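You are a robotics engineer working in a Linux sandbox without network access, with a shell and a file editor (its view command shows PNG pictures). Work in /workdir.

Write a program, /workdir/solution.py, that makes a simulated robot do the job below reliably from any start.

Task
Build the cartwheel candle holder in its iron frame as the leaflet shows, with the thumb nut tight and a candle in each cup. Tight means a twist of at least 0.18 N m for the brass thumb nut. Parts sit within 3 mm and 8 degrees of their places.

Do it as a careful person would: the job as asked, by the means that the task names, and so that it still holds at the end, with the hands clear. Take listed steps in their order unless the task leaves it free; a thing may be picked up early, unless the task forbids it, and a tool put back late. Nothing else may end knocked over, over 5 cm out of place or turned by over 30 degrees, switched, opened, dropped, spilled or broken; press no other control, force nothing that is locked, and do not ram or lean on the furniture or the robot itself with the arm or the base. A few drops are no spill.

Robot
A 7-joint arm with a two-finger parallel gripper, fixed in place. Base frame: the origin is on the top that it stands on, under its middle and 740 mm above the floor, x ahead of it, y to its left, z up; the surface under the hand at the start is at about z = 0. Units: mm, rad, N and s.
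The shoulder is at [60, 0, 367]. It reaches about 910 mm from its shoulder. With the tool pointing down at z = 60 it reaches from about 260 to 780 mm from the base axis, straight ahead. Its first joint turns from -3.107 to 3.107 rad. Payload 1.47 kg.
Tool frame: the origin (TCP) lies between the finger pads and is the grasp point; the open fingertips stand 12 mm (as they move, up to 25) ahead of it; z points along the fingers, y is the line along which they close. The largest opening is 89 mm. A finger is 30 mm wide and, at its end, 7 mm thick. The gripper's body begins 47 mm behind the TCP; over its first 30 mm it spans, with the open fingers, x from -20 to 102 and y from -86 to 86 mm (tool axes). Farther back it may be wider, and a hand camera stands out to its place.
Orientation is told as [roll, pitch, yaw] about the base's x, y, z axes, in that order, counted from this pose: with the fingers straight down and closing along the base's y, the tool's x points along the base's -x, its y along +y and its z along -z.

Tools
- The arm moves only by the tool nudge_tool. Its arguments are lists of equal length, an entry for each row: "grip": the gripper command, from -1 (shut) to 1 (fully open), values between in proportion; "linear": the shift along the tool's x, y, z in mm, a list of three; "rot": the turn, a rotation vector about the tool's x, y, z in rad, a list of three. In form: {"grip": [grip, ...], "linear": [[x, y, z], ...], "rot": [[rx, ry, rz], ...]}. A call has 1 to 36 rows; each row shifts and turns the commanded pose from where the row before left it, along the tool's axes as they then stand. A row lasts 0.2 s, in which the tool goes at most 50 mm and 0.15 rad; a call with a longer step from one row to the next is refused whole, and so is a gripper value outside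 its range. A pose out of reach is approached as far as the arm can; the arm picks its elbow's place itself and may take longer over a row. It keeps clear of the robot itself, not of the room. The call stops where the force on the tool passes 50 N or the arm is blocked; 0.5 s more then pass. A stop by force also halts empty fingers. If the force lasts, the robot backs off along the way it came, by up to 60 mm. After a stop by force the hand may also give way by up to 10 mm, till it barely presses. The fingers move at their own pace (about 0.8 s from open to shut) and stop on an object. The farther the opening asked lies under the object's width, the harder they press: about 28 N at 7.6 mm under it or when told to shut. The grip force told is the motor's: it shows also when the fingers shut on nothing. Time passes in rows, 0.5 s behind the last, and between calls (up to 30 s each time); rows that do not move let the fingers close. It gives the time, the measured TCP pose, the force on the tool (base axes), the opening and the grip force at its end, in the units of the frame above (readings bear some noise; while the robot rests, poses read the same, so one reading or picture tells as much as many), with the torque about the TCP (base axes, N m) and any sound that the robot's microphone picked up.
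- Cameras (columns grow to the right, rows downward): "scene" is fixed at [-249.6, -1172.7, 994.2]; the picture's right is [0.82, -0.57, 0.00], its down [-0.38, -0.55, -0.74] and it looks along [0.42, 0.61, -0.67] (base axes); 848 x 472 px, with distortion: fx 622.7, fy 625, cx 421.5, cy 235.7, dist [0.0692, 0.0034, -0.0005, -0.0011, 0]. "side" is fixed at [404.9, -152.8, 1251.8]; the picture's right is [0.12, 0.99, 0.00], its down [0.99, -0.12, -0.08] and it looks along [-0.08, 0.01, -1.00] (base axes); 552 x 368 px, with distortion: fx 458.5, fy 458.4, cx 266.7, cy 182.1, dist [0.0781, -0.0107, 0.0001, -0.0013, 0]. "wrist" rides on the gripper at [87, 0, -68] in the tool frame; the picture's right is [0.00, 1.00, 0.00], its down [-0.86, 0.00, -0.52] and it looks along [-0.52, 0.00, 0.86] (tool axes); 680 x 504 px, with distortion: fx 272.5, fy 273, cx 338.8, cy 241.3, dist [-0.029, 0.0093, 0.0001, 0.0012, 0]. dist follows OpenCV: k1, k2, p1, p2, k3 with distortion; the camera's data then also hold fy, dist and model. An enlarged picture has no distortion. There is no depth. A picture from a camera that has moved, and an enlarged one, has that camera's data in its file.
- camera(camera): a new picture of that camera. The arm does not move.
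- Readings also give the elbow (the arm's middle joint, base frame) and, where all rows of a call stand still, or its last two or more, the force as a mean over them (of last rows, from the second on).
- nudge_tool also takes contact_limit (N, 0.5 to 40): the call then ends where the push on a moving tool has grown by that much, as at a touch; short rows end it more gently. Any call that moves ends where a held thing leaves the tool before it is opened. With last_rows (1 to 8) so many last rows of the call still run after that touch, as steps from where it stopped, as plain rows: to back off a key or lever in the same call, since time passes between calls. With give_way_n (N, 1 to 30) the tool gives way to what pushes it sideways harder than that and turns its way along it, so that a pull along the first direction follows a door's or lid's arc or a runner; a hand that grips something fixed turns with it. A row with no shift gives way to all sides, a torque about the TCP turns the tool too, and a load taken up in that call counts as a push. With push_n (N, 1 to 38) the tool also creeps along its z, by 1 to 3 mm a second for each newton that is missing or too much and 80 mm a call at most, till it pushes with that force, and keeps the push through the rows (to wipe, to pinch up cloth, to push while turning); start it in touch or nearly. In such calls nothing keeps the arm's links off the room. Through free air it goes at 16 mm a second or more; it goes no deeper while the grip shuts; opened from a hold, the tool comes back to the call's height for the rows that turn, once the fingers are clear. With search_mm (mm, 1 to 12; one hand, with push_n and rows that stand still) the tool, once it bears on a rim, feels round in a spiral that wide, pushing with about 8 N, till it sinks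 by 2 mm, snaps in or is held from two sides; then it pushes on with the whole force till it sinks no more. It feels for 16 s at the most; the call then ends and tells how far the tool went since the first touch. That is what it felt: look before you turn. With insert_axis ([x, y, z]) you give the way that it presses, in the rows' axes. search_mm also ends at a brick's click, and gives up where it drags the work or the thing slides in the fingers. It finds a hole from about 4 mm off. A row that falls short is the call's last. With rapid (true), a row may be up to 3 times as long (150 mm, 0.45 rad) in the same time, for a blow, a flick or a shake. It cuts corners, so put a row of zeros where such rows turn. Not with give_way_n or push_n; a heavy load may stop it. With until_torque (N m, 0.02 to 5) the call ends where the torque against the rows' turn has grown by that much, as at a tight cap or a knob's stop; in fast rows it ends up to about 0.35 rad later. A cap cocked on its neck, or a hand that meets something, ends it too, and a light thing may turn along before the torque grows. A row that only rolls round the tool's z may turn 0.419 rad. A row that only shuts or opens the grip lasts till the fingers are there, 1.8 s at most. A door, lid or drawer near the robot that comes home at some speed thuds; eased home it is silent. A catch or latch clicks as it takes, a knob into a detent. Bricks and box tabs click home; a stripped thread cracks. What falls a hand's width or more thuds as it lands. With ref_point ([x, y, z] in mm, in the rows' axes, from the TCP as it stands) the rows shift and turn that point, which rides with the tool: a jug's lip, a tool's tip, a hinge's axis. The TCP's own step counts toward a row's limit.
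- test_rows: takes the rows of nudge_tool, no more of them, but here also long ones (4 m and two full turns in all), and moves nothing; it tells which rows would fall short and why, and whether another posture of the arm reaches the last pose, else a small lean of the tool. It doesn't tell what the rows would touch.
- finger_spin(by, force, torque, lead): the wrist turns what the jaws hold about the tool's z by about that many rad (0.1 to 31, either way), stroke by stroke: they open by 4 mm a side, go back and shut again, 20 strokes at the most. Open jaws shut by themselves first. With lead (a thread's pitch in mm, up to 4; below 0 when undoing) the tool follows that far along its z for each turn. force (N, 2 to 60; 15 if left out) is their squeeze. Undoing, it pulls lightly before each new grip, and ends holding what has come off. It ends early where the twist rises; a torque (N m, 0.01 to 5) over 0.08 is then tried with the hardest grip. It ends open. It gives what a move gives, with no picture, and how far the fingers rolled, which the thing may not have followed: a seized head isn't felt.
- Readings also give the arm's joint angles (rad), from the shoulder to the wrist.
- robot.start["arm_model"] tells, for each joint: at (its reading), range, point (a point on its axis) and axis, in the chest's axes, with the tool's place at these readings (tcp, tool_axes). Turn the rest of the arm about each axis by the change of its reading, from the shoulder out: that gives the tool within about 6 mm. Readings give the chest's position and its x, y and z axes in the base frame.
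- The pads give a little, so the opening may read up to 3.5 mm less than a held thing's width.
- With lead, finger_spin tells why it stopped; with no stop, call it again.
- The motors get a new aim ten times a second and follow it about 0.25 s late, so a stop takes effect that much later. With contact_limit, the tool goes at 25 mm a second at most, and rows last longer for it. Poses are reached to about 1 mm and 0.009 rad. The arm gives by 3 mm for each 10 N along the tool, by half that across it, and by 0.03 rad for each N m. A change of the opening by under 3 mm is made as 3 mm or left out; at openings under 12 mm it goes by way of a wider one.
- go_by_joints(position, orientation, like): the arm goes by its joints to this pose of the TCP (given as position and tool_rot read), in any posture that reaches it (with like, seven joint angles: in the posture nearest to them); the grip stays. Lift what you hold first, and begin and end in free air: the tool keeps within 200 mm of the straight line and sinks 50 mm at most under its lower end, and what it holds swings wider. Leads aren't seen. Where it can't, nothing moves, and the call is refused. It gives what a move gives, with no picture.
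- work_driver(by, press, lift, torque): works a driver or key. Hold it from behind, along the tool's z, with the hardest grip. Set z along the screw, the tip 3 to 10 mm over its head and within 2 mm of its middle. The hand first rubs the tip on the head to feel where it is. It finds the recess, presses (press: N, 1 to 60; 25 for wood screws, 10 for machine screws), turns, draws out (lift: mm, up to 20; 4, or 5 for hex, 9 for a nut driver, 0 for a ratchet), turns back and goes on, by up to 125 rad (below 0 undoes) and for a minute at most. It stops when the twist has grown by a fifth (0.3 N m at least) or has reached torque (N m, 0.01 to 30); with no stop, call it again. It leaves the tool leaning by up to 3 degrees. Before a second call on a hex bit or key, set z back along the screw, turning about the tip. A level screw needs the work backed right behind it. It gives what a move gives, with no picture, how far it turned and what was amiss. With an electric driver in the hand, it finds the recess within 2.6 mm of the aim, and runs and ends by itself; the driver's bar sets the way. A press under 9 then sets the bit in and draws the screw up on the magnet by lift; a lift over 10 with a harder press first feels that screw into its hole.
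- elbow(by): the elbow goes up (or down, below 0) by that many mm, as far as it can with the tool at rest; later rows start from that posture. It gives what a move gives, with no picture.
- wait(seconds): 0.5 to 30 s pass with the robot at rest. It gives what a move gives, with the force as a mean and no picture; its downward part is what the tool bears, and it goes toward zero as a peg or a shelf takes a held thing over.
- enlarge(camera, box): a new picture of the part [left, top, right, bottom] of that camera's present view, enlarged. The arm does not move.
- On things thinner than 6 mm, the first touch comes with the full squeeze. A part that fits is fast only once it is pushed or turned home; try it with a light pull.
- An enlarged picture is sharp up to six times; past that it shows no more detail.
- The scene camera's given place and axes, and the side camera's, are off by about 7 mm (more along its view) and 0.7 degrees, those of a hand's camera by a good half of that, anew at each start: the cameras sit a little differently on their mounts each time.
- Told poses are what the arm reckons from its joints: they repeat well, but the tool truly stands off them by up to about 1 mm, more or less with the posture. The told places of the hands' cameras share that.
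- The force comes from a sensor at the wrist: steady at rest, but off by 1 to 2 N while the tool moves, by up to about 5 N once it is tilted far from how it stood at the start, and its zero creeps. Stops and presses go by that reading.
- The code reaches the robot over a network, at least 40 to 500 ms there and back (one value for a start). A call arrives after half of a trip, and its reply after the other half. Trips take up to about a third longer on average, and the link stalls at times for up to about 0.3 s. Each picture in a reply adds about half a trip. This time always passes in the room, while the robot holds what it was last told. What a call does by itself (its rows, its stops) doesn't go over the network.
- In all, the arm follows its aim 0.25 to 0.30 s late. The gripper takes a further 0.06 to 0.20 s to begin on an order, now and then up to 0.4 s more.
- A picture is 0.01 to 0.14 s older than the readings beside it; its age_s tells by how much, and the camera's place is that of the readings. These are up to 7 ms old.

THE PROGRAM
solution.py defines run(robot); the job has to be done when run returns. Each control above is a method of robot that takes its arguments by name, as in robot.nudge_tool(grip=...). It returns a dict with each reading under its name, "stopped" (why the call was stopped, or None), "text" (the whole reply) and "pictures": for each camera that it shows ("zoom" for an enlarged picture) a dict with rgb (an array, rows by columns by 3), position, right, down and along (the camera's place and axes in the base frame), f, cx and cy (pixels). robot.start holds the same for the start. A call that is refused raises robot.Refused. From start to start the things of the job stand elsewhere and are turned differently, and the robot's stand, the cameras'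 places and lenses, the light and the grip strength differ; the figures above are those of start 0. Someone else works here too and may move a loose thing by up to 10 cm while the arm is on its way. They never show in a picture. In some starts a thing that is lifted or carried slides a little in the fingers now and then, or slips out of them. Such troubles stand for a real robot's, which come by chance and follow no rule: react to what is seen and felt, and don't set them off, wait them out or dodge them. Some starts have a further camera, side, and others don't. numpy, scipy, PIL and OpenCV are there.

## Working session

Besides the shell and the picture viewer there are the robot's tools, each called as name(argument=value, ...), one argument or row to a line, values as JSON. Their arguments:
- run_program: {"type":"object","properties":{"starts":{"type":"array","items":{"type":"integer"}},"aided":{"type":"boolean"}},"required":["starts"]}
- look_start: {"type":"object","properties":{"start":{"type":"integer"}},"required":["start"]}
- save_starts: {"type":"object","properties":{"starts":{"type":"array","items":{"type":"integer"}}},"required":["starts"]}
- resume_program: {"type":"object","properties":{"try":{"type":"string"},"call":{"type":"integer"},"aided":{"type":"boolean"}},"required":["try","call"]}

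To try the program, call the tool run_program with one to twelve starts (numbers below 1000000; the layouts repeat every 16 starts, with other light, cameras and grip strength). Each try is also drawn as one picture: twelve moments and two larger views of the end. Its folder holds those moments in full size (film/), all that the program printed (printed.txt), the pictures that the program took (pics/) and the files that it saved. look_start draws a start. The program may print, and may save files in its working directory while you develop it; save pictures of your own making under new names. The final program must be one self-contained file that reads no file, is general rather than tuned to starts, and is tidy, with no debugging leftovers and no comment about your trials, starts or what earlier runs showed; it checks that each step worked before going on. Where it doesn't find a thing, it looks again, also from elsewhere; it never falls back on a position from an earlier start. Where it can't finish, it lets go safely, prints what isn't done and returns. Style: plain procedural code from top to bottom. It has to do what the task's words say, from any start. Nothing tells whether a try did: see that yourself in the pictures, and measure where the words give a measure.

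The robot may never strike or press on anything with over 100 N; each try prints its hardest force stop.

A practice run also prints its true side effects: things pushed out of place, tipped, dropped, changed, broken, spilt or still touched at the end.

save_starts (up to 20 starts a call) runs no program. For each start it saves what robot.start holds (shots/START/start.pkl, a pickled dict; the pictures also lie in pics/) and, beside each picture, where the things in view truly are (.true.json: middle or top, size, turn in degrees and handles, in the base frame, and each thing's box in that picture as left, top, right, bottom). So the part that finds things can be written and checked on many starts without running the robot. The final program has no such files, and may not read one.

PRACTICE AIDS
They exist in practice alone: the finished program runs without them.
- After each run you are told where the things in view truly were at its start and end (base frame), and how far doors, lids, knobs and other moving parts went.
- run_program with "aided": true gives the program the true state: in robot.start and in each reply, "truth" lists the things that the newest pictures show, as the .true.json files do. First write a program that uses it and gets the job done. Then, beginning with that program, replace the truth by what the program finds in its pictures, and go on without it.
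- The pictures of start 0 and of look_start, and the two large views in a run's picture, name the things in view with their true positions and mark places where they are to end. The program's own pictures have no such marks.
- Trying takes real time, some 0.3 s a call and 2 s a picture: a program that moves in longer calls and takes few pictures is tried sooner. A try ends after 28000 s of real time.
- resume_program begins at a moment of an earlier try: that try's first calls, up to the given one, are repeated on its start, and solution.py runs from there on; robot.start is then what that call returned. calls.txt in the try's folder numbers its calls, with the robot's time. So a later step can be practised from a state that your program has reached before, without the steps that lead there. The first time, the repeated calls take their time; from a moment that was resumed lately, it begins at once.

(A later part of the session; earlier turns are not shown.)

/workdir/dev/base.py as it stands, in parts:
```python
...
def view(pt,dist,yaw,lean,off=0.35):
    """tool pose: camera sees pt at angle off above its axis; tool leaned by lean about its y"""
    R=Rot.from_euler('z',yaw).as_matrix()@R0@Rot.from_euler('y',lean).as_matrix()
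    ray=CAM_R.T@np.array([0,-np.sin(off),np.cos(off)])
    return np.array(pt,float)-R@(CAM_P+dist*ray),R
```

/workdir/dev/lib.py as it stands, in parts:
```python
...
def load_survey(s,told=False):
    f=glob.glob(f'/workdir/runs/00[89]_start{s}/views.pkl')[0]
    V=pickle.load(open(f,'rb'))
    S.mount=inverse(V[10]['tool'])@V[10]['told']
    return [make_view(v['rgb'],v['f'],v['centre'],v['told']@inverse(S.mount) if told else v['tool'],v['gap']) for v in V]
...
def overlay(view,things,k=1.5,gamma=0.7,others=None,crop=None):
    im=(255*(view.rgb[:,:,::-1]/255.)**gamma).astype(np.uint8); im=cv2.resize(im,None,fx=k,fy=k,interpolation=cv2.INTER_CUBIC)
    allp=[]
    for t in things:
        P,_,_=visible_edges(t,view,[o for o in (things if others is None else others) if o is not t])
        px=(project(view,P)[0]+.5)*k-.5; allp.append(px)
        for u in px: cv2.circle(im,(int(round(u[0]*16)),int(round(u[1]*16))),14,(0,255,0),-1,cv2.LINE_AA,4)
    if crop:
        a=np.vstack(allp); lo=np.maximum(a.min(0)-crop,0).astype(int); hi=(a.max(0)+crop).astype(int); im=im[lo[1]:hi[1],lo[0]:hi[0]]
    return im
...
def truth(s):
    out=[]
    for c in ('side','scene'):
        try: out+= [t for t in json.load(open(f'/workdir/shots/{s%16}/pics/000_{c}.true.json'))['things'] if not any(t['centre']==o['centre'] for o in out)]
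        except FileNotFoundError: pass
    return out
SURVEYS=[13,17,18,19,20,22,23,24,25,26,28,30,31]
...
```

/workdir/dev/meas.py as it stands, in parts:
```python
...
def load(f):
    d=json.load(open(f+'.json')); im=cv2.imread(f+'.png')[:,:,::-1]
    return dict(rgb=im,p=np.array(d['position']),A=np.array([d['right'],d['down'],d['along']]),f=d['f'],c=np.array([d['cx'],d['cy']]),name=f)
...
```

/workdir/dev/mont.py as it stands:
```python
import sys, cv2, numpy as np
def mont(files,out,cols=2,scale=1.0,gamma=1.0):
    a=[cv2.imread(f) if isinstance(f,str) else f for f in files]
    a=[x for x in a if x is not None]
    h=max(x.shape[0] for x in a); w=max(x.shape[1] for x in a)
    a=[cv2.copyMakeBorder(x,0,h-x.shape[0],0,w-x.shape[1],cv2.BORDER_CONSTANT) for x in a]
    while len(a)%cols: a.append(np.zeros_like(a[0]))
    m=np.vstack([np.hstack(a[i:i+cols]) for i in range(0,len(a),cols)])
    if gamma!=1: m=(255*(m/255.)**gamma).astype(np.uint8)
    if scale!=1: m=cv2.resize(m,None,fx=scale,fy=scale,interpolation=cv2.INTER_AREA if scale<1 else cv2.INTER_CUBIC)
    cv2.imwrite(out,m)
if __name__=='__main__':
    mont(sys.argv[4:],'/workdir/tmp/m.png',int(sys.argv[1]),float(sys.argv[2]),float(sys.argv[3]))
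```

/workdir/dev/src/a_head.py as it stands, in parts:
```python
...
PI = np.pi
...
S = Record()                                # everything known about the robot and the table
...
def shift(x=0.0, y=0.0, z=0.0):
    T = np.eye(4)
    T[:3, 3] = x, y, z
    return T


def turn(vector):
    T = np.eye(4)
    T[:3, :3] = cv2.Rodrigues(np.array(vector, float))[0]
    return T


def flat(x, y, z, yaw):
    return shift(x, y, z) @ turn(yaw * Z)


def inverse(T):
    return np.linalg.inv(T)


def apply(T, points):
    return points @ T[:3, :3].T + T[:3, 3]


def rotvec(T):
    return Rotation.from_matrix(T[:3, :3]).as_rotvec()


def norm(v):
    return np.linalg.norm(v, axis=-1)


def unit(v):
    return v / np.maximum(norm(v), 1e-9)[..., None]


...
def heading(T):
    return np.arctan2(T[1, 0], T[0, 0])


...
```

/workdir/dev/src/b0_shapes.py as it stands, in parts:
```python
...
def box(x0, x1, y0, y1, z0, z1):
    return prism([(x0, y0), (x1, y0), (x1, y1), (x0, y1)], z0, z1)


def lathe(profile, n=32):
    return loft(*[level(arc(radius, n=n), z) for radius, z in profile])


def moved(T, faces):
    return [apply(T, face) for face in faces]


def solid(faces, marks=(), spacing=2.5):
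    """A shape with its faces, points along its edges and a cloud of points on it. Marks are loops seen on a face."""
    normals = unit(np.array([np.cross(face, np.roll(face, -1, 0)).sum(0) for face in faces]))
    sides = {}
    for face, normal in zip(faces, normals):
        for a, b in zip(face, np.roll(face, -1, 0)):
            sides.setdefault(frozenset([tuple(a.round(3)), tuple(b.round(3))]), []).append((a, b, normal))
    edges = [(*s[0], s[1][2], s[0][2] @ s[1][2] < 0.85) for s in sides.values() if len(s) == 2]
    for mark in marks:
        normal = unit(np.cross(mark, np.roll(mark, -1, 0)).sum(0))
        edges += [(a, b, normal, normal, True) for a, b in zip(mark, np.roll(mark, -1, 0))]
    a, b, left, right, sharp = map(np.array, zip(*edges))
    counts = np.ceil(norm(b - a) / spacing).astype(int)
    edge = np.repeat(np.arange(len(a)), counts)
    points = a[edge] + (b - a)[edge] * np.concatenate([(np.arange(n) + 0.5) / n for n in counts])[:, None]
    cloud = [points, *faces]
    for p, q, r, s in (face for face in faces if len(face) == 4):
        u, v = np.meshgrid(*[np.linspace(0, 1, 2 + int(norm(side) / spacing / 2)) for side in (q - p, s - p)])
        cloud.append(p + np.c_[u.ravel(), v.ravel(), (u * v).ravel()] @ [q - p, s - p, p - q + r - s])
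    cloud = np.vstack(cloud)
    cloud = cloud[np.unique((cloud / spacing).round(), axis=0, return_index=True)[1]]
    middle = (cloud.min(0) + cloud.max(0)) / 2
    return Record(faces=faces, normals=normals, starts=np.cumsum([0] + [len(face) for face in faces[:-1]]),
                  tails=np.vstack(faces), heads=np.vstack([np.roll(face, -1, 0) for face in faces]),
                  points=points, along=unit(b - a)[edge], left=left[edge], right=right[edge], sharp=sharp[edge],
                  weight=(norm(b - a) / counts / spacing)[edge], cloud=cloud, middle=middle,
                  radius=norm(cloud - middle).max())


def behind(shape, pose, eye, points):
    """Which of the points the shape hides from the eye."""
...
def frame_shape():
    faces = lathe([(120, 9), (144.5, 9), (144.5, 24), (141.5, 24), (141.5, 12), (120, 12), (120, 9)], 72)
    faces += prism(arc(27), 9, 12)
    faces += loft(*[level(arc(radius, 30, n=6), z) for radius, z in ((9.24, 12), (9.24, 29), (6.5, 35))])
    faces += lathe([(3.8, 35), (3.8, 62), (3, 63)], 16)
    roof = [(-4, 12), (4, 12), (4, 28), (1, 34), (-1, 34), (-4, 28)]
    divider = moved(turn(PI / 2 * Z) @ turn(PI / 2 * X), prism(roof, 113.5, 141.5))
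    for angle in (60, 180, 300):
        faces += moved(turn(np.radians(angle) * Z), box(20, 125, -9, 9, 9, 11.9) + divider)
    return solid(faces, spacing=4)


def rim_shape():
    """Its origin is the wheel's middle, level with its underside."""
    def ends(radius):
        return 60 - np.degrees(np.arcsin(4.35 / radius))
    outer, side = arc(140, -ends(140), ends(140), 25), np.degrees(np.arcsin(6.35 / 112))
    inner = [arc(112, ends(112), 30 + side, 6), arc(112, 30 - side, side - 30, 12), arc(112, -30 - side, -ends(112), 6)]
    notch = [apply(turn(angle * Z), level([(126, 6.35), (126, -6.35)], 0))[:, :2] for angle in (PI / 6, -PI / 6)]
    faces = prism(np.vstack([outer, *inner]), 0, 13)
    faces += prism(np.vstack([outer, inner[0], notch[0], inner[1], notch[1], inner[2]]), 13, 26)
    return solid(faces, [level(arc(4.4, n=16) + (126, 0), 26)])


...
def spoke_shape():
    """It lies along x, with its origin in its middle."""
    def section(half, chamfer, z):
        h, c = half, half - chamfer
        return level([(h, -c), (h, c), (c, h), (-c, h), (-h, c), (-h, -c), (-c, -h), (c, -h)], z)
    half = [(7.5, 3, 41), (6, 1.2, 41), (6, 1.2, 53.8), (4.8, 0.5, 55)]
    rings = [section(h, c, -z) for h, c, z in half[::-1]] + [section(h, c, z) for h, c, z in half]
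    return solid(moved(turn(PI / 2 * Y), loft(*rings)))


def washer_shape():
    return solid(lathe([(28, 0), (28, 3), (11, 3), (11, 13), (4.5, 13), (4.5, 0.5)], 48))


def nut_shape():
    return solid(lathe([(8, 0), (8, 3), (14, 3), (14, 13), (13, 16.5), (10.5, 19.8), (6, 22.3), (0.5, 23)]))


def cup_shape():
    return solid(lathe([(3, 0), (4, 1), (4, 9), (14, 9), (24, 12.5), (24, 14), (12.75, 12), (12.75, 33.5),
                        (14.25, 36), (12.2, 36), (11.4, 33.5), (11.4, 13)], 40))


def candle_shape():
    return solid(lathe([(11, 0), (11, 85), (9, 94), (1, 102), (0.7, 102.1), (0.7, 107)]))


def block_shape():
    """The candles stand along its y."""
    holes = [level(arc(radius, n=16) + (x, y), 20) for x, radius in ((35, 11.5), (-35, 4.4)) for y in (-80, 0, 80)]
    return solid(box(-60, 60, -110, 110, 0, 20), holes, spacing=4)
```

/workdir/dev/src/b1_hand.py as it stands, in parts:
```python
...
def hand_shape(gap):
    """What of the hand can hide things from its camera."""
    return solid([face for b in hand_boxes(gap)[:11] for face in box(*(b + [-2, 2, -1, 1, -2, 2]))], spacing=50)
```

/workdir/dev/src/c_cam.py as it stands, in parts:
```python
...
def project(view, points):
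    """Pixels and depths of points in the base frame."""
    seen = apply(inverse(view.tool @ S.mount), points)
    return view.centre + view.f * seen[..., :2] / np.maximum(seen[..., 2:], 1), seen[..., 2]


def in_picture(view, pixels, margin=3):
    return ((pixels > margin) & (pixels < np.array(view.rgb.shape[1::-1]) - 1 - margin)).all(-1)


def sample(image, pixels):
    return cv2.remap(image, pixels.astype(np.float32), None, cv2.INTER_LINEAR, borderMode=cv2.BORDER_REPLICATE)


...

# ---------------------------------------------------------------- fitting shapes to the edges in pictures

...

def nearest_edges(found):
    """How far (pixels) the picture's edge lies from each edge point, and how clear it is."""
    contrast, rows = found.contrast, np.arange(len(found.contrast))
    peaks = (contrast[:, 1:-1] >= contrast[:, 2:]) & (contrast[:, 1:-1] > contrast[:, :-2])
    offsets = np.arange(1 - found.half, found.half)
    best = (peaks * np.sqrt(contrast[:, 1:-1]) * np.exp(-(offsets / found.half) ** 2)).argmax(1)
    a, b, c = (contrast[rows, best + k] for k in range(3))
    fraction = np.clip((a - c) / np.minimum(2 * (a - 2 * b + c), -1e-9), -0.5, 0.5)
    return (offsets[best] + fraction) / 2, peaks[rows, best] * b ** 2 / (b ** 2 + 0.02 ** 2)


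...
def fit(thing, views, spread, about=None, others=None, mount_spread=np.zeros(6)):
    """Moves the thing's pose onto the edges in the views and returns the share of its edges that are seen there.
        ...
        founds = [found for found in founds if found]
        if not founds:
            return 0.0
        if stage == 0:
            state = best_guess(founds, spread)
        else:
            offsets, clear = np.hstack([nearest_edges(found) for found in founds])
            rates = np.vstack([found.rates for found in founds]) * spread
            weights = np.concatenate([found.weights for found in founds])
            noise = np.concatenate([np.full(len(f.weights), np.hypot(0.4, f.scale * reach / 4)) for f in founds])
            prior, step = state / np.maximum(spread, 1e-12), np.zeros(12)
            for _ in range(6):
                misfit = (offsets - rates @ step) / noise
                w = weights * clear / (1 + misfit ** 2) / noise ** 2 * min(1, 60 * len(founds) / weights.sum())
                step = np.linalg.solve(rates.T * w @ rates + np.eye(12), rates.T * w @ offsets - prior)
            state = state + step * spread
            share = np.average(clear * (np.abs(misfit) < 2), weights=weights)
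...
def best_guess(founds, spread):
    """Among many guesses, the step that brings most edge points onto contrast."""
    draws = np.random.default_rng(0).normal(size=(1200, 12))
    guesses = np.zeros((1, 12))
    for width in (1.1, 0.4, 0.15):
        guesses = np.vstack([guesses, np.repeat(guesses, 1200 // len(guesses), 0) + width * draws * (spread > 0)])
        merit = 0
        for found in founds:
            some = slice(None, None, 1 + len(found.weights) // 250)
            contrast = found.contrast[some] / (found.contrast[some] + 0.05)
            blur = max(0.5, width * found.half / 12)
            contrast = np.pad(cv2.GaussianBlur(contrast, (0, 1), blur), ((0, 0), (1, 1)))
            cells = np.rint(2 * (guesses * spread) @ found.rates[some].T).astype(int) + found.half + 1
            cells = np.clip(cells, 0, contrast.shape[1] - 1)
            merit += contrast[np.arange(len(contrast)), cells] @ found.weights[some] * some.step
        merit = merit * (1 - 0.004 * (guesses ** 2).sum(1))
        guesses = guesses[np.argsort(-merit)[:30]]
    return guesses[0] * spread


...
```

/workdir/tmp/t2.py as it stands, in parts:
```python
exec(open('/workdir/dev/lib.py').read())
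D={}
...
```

View /workdir/tmp/m.png

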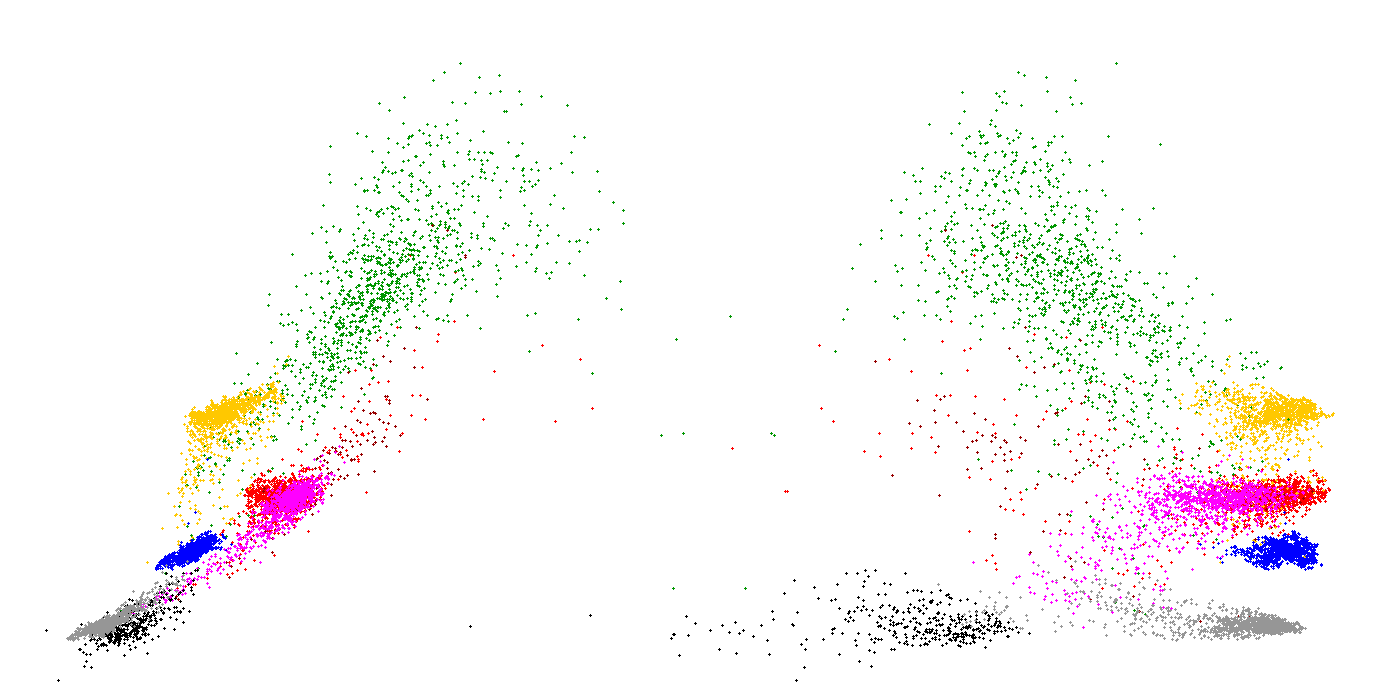

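```bash
cd /workdir && python3 - <<'E'
s=open('dev/src/c_cam.py').read()
a=s.index('# ---------------------------------------------------------------- fitting'); b=s.index('def nearest_edges')
s=s[:a]+'''def ramp(value, none, full):
    return np.clip((value - none) / (full - none), 0, 1)


def likeness(material, tones):
    """How much (0 to 1) these colours look like the material."""
    red, green, blue = np.moveaxis(np.log((tones ** 2 + 0.012) / S.white), -1, 0)
    warm, yellow = red - blue, 2 * green - red - blue
    if material == "iron":
        return ramp(warm, 0.45, 0.3) * ramp(red, -0.45, -0.85)
    if material == "wood":
        return ramp(warm, 0.35, 0.6) * ramp(yellow, 0.33, 0.2)
    if material == "pine":
        return ramp(warm, 0.2, 0.33) * ramp(red, -0.45, -0.15)
    if material == "table":
        return ramp(np.abs(warm), 0.4, 0.2) * ramp(red, -0.9, -0.5) * ramp(yellow, 0.3, 0.15)
    golden = ramp(warm, 0.35, 0.6) * ramp(yellow, 0.08, 0.22)
    return golden * ramp(red, -0.6, -0.3) if material == "wax" else golden


def silhouette(shape, corners, size):
    """The pixels that the shape covers when the corners of its faces lie at these pixels."""
    mask = np.zeros(size, np.uint8)
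    for face in np.split(np.rint(np.clip(corners, -1e4, 1e4) * 8).astype(np.int32), shape.starts[1:]):
        cv2.fillPoly(mask, [face], 1, shift=3)
    return mask


# ---------------------------------------------------------------- fitting shapes to the edges in pictures

def in_sight(view, points, things):
    """Which points lie in the picture, hidden neither by the things nor by the hand."""
    pixels, depth = project(view, points)
    seen, eye = in_picture(view, pixels) & (depth > 20), (view.tool @ S.mount)[:3, 3]
    for thing in [Record(shape=hand_shape(round(view.gap)), pose=view.tool), *things]:
        seen[seen] = ~behind(thing.shape, thing.pose, eye, points[seen])
    return seen


def visible_edges(thing, view, others):
    """Points on the thing's edges that this view should show, with their directions and weights."""
    shape = thing.shape
    rays = (inverse(thing.pose) @ view.tool @ S.mount)[:3, 3] - shape.points
    left, right = (rays * shape.left).sum(1) > 0, (rays * shape.right).sum(1) > 0
    points = apply(thing.pose, shape.points)
    index = np.flatnonzero(((left != right) | left & shape.sharp) & in_picture(view, project(view, points)[0]))
    index = index[::1 + len(index) // 900]
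    index = index[in_sight(view, points[index], [*others, thing])]
    return points[index], shape.along[index] @ thing.pose[:3, :3].T, shape.weight[index], (left != right)[index]


def edge_profiles(thing, view, others, about, reach):
    """The contrast across each visible edge point, and how the point moves with the thing and with the camera."""
    points, along, weights, turning = visible_edges(thing, view, others)
    if len(points) < 8:
        return None
    camera = view.tool @ S.mount
    pixels, depth = project(view, points)
    tangent = unit(project(view, points + 0.1 * along)[0] - pixels)
    normal = tangent @ [[0, 1], [-1, 0]]
    scale = view.f / np.median(depth)
    half = int(2 * max(2.5, reach * scale)) + 1
    line = pixels[:, None] + normal[:, None] * np.arange(-half - 6, half + 7)[:, None] / 2
    tones = sum(sample(view.tones, line + k * tangent[:, None]) for k in (-2, 0, 2)) / 3
    mask = silhouette(thing.shape, project(view, apply(thing.pose, thing.shape.tails))[0], view.rgb.shape[:2])
    before, after = sample(mask, pixels[:, None] + normal[:, None] * [[-3], [3]]).T.astype(int)
    outline = turning * (before - after)
    like = cv2.blur(likeness(thing.shape.material, tones), (5, 1))
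    gain = np.clip(0.5 + 0.7 * outline[:, None] * (like[:, 2:-10] - like[:, 10:-2]), 0, 1)
    push = np.c_[normal, -(normal * (pixels - view.centre)).sum(1) / view.f] * (view.f / depth)[:, None]
    local = push @ camera[:3, :3].T @ about[:3, :3]
    rates = np.c_[local, np.cross(apply(inverse(about), points), local),
                  -push, -np.cross(apply(inverse(camera), points), push)]
    return Record(contrast=norm(tones[:, 7:-5] - tones[:, 5:-7]), gain=gain, rates=rates, scale=scale, half=half,
                  weights=weights * np.where(outline, 1, 0.5 * before * after), outline=outline != 0)


'''+s[b:]
s=s.replace("best = (peaks * np.sqrt(contrast[:, 1:-1]) * np.exp","best = (peaks * np.sqrt(contrast * found.gain ** 2)[:, 1:-1] * np.exp")
s=s.replace("return (offsets[best] + fraction) / 2, peaks[rows, best] * b ** 2 / (b ** 2 + 0.02 ** 2)","clear = (b * found.gain[rows, best + 1]) ** 2\n    return (offsets[best] + fraction) / 2, peaks[rows, best] * clear / (clear + 0.012 ** 2)")
s=s.replace("contrast = found.contrast[some] / (found.contrast[some] + 0.05)","contrast = (found.gain * found.contrast / (found.contrast + 0.05))[some]")
s=s.replace("weights = np.concatenate([found.weights for found in founds])","weights = np.concatenate([f.weights * np.where(f.outline, 1, min(1, stage / 4)) for f in founds])")
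open('dev/src/c_cam.py','w').write(s)
s=open('dev/src/b0_shapes.py').read()
s=s.replace("def solid(faces, marks=(), spacing=2.5):","def solid(material, faces, marks=(), spacing=2.5):").replace("return Record(faces=faces, normals","return Record(material=material, normals")
s=s.replace("solid(faces, spacing=4)",'solid("iron", faces, spacing=4)').replace("solid(faces, [",'solid("wood", faces, [').replace("solid(moved(",'solid("wood", moved(').replace("solid(lathe([(28",'solid("iron", lathe([(28').replace("solid(lathe([(8",'solid("brass", lathe([(8').replace("solid(lathe([(3",'solid("brass", lathe([(3').replace("solid(lathe([(11",'solid("wax", lathe([(11').replace("solid(box(",'solid("pine", box(')
open('dev/src/b0_shapes.py','w').write(s)
s=open('dev/src/b1_hand.py').read()
s=s.replace("solid([face",'solid("iron", [face')
open('dev/src/b1_hand.py','w').write(s)
s=open('dev/lib.py').read()
s=s.replace("P,_,_=visible_edges","P,_,_,_=visible_edges")+"S.white=np.array([.6,.6,.6],np.float32)\n"
open('dev/lib.py','w').write(s)
E
cat > tmp/t1.py <<'E'
exec(open('/workdir/dev/lib.py').read())
import time
sh=frame_shape()
S.things=[]; out={}
for s in SURVEYS:
  for told in (0,1):
    V=load_survey(s,told); m0=S.mount
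    f=[t for t in truth(s) if 'frame' in t['name']][0]
    th=Record(shape=sh,pose=flat(*f['centre'][:2],0,np.radians(f['yaw'])))
    t=time.time()
    fit(th,V[8:],[3,3,0,0,0,.02],mount_spread=[3,3,6,.007,.007,.007])
    q=fit(th,V,[1,1,0,0,0,.005],mount_spread=[2,2,2,.005,.005,.005])
    E=inverse(m0)@S.mount
    res=[]
    for v in V[8:]:
        t2=Record(shape=sh,pose=th.pose); fit(t2,[v],[1,1,1,0,0,.005]); res.append((t2.pose-th.pose)[:3,3])
    print(s,told,round(q,2),f['centre'][:2],f['yaw'],th.pose[:2,3],round(np.degrees(heading(th.pose)),2),E[:3,3],1000*rotvec(E),np.std(res,0),round(time.time()-t,1))
    if told: out[s]=(S.mount,th.pose)
pickle.dump(out,open('dev/cals.pkl','wb'))
E
python3 tmp/t1.py
```

```text
13 0 0.5 [280.0, 153.0] 47.0 [281.77 152.9 ] 46.63 [ 3.05  2.02 -2.37] [-1.35 -0.44 -5.43] [0.31 0.41 0.33] 3.1
13 1 0.56 [280.0, 153.0] 47.0 [280.75 154.03] 46.62 [ 2.02  1.75 -2.49] [ 0.64 -1.47 -5.42] [0.18 0.17 0.3 ] 3.0
17 0 0.56 [274.0, -201.0] -1.0 [ 274.   -201.27] -0.87 [  0.07  -1.12 -14.78] [ 2.78  0.7  -0.76] [0.19 0.05 0.25] 3.2
17 1 0.63 [274.0, -201.0] -1.0 [ 272.88 -200.9 ] -0.84 [  0.48  -0.98 -14.18] [ 0.46 -0.81 -2.  ] [0.08 0.14 0.12] 2.7
18 0 0.64 [310.0, -200.0] 0.0 [ 310.13 -199.85] 0.01 [-0.33  0.13  9.19] [ 7.72  4.02 -1.75] [0.16 0.24 0.08] 2.6
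18 1 0.68 [310.0, -200.0] 0.0 [ 309.48 -199.09] -0.01 [-1.16 -0.99  8.8 ] [ 3.89  3.55 -0.95] [0.11 0.13 0.05] 2.3
19 0 0.61 [318.0, -270.0] 0.0 [ 318.31 -270.34] -0.29 [-2.31  3.65 -4.92] [11.17 -5.76  8.58] [0.19 0.18 0.22] 2.1
19 1 0.63 [318.0, -270.0] 0.0 [ 318.32 -271.19] -0.09 [-1.13  4.87 -4.87] [13.35 -5.22  3.8 ] [0.23 0.13 0.21] 2.2
20 0 0.61 [344.0, -193.0] 2.0 [ 344.28 -193.43] 2.34 [ 2.57 -0.73  6.72] [ 6.44 -6.91  1.76] [0.16 0.24 0.1 ] 2.8
20 1 0.65 [344.0, -193.0] 2.0 [ 344.49 -192.2 ] 2.44 [ 1.32 -1.3   6.25] [ 6.15 -5.1  -1.32] [0.08 0.07 0.16] 3.0
22 0 0.64 [293.0, 166.0] 44.0 [293.71 166.77] 44.35 [ 5.1  -1.06 -1.7 ] [1.92 5.72 2.77] [0.14 0.23 0.13] 3.0
22 1 0.63 [293.0, 166.0] 44.0 [292.82 167.05] 44.34 [ 4.27 -1.18 -1.6 ] [2.62 5.69 2.24] [0.05 0.17 0.06] 3.1
23 0 0.58 [329.0, -210.0] 4.0 [ 329.34 -210.67] 4.16 [ 1.59 -3.12 -4.35] [ 5.56 -5.13 -6.55] [0.35 0.21 0.24] 3.3
23 1 0.59 [329.0, -210.0] 4.0 [ 328.42 -212.13] 4.18 [ 2.9  -1.23 -3.55] [ 7.71 -5.29 -7.18] [0.26 0.14 0.31] 3.2
24 0 0.62 [290.0, 148.0] 45.0 [290.32 147.6 ] 44.87 [-1.29  4.16  1.33] [6.64 0.78 3.74] [0.26 0.14 0.08] 3.1
24 1 0.61 [290.0, 148.0] 45.0 [288.57 146.9 ] 44.89 [-1.54  4.13  0.95] [ 3.42 -2.39  3.18] [0.2  0.33 0.22] 3.1
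25 0 0.61 [343.0, -233.0] 1.0 [ 342.66 -232.99] 0.49 [ 0.6   1.6  14.43] [0.85 6.05 6.26] [0.22 0.09 0.06] 2.9
25 1 0.61 [343.0, -233.0] 1.0 [ 342.9  -233.67] 0.5 [ 1.05  1.14 14.55] [-0.5   6.71  5.59] [0.09 0.17 0.07] 3.0
26 0 0.47 [283.0, 126.0] 39.0 [282.45 125.64] 38.55 [ 2.48  0.38 -2.26] [ -1.71  -5.23 -12.28] [0.24 0.27 0.26] 3.2
26 1 0.53 [283.0, 126.0] 39.0 [282.13 126.11] 38.72 [ 1.87 -0.11 -2.04] [ -3.23  -4.19 -15.46] [0.07 0.08 0.18] 3.2
28 0 0.64 [345.0, -191.0] 2.0 [ 345.15 -190.88] 2.23 [ 1.54 -0.31  3.37] [-0.06  7.09 -4.08] [0.07 0.16 0.08] 3.3
28 1 0.66 [345.0, -191.0] 2.0 [ 344.78 -191.77] 2.18 [ 3.23 -0.76  3.32] [-3.37  5.02 -4.34] [0.11 0.08 0.21] 2.9
30 0 0.63 [288.0, -220.0] -2.0 [ 288.23 -220.12] -1.6 [ 0.33 -0.68  3.08] [-5.95 -5.94  2.56] [0.15 0.13 0.19] 3.1
30 1 0.64 [288.0, -220.0] -2.0 [ 288.38 -219.36] -1.52 [-0.05  0.55  3.35] [-2.45 -6.01  1.27] [0.16 0.07 0.14] 3.0
31 0 0.62 [260.0, -200.0] 0.0 [ 261.57 -199.54] 0.08 [ 6.26 -0.63 -3.45] [ 5.41 -1.48  4.82] [0.19 0.15 0.13] 2.8
31 1 0.64 [260.0, -200.0] 0.0 [ 261.83 -199.65] 0.25 [ 6.3  -0.25 -3.21] [ 7.11 -1.35  2.18] [0.17 0.07 0.19] 2.8
```

```bash
cd /workdir && cat >> dev/lib.py <<'E'
def calibrated(s):
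    V=load_survey(s,1); S.mount,F=pickle.load(open('/workdir/dev/cals.pkl','rb'))[s]
    return V,F
def rectify(v,T,x0,x1,y0,y1,res=1.):
    g=np.stack(np.meshgrid(np.arange(x0,x1,res),np.arange(y1,y0,-res)),-1); P=apply(T,np.dstack([g,0*g[...,0]]))
    px,d=project(v,P); return sample(v.rgb,px),in_picture(v,px)&(d>0)
def gridded(im,x0,x1,y0,y1,res,step=50):
    im=np.ascontiguousarray(im[:,:,::-1])
    for x in np.arange(np.ceil(x0/step)*step,x1,step):
        u=int((x-x0)/res); im[:,u]=im[:,u]*.6+np.array([0,100,0]); cv2.putText(im,'%d'%x,(u+2,12),0,.4,(0,255,255))
    for y in np.arange(np.ceil(y0/step)*step+step*(y0%step==0),y1,step):
        u=int((y1-y)/res); im[u]=im[u]*.6+np.array([0,100,0]); cv2.putText(im,'%d'%y,(2,u-2),0,.4,(0,255,255))
    return im
E
cat > tmp/t2.py <<'E'
exec(open('/workdir/dev/lib.py').read())
from scipy.optimize import minimize
ims=[]
for s,x0 in ((18,[505,0,.38]),(31,[460,0,.38]),(19,[510,0,.38])):
    V,F=calibrated(s)
    def plane(x): return flat(x[0],-100,0,x[1])@turn(x[2]*Y)@turn(-PI/2*Z)@turn(PI/2*X)
    def cost(x,blur):
        R=[rectify(V[i],plane(x),-150,150,20,250,2) for i in (2,3,4)]; c=0;n=0
        for (a,ma),(b,mb) in zip(R,R[1:]):
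            m=ma&mb; a,b=[cv2.GaussianBlur(k[...,1].astype(float),(0,0),blur) for k in (a,b)]
            if m.sum()>500: c+=np.corrcoef(a[m],b[m])[0,1]*m.sum(); n+=m.sum()
        return -c/n
    best=min(((cost([x,y,.38],2),x,y) for x in range(430,560,6) for y in np.arange(-.2,.2,.04)))
    x=[best[1],best[2],.38]
    for blur in (2,.7): r=minimize(cost,x,args=(blur,),method='Nelder-Mead',options=dict(initial_simplex=np.vstack([x,x+np.diag([4,.03,.04])]))); x=r.x
    print(s,x,r.fun,F[:2,3])
    R=[rectify(V[i],plane(x),-300,300,-30,370,.75) for i in (2,3,4)]
    im=sum(a*m[...,None].astype(float) for a,m in R)/np.maximum(sum(m for a,m in R),1)[...,None]
    ims.append(gridded(im.astype(np.uint8),-300,300,-30,370,.75))
V,F=calibrated(13)
ims.append(gridded(rectify(V[3],flat(573,-14,20,PI/4),-120,120,-133,133,.5)[0],-120,120,-133,133,.5,20))
mont(ims,'tmp/m.png',2)
E
python3 tmp/t2.py
```

```text
18 [474.8    0.     0.52] -0.9935177670529095 [ 309.48 -199.09]
31 [481.07  -0.05   0.53] -0.9499794387363817 [ 261.83 -199.65]
19 [534.71  -0.03   0.53] -0.993403334310401 [ 318.32 -271.19]
```

View /workdir/tmp/m.png

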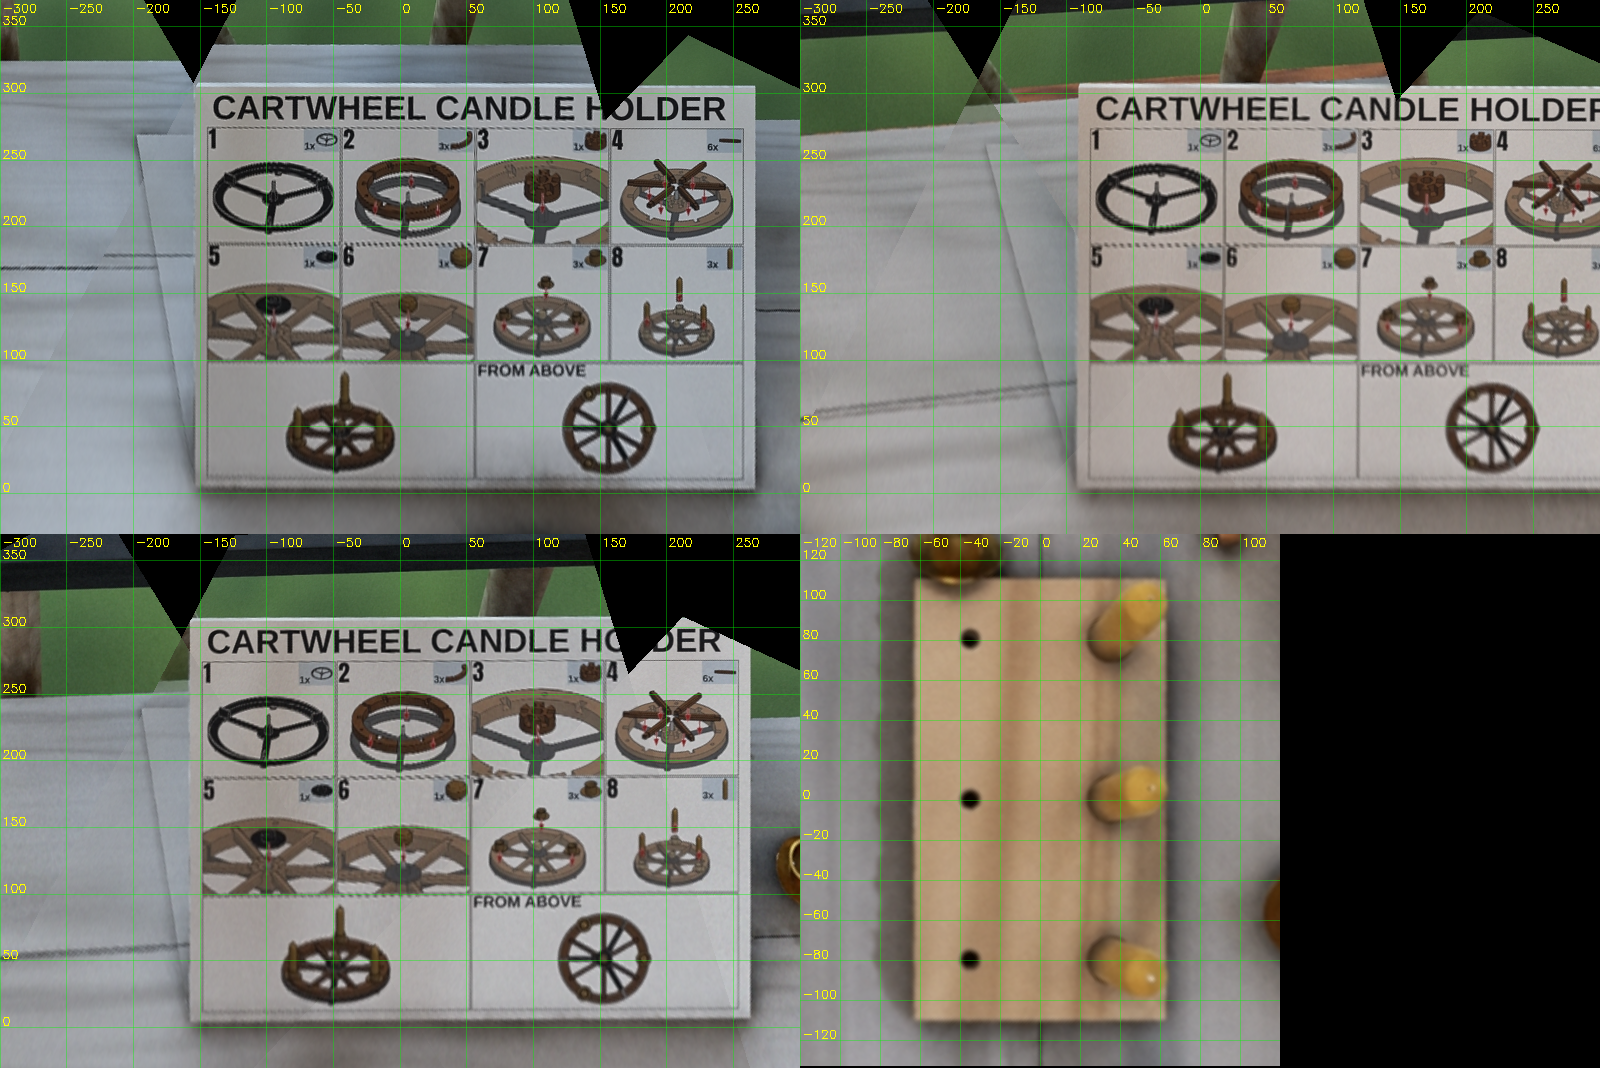

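```bash
cd /workdir && cat > tmp/t2.py <<'E'
exec(open('/workdir/dev/lib.py').read())
ims=[]
for s in (13,17):
  V,F=calibrated(s)
  for z in (70,100):
    R=[rectify(v,shift(z=z),-250,250,-230,270,.9) for v in V]
    E=[np.clip(norm(np.dstack(np.gradient(cv2.GaussianBlur(np.sqrt(a[...,1]/255.),(0,0),1))))*6000,0,255)*cv2.erode(m.astype(np.uint8),np.ones((7,7))) for a,m in R]
    im=np.sum(E,0)/np.maximum(sum(m for a,m in R),1)
    ims.append(gridded(np.dstack([im]*3).astype(np.uint8),-250,250,-230,270,.9))
mont(ims,'tmp/m.png',2)
E
python3 tmp/t2.py
```

```text
(no output)
```

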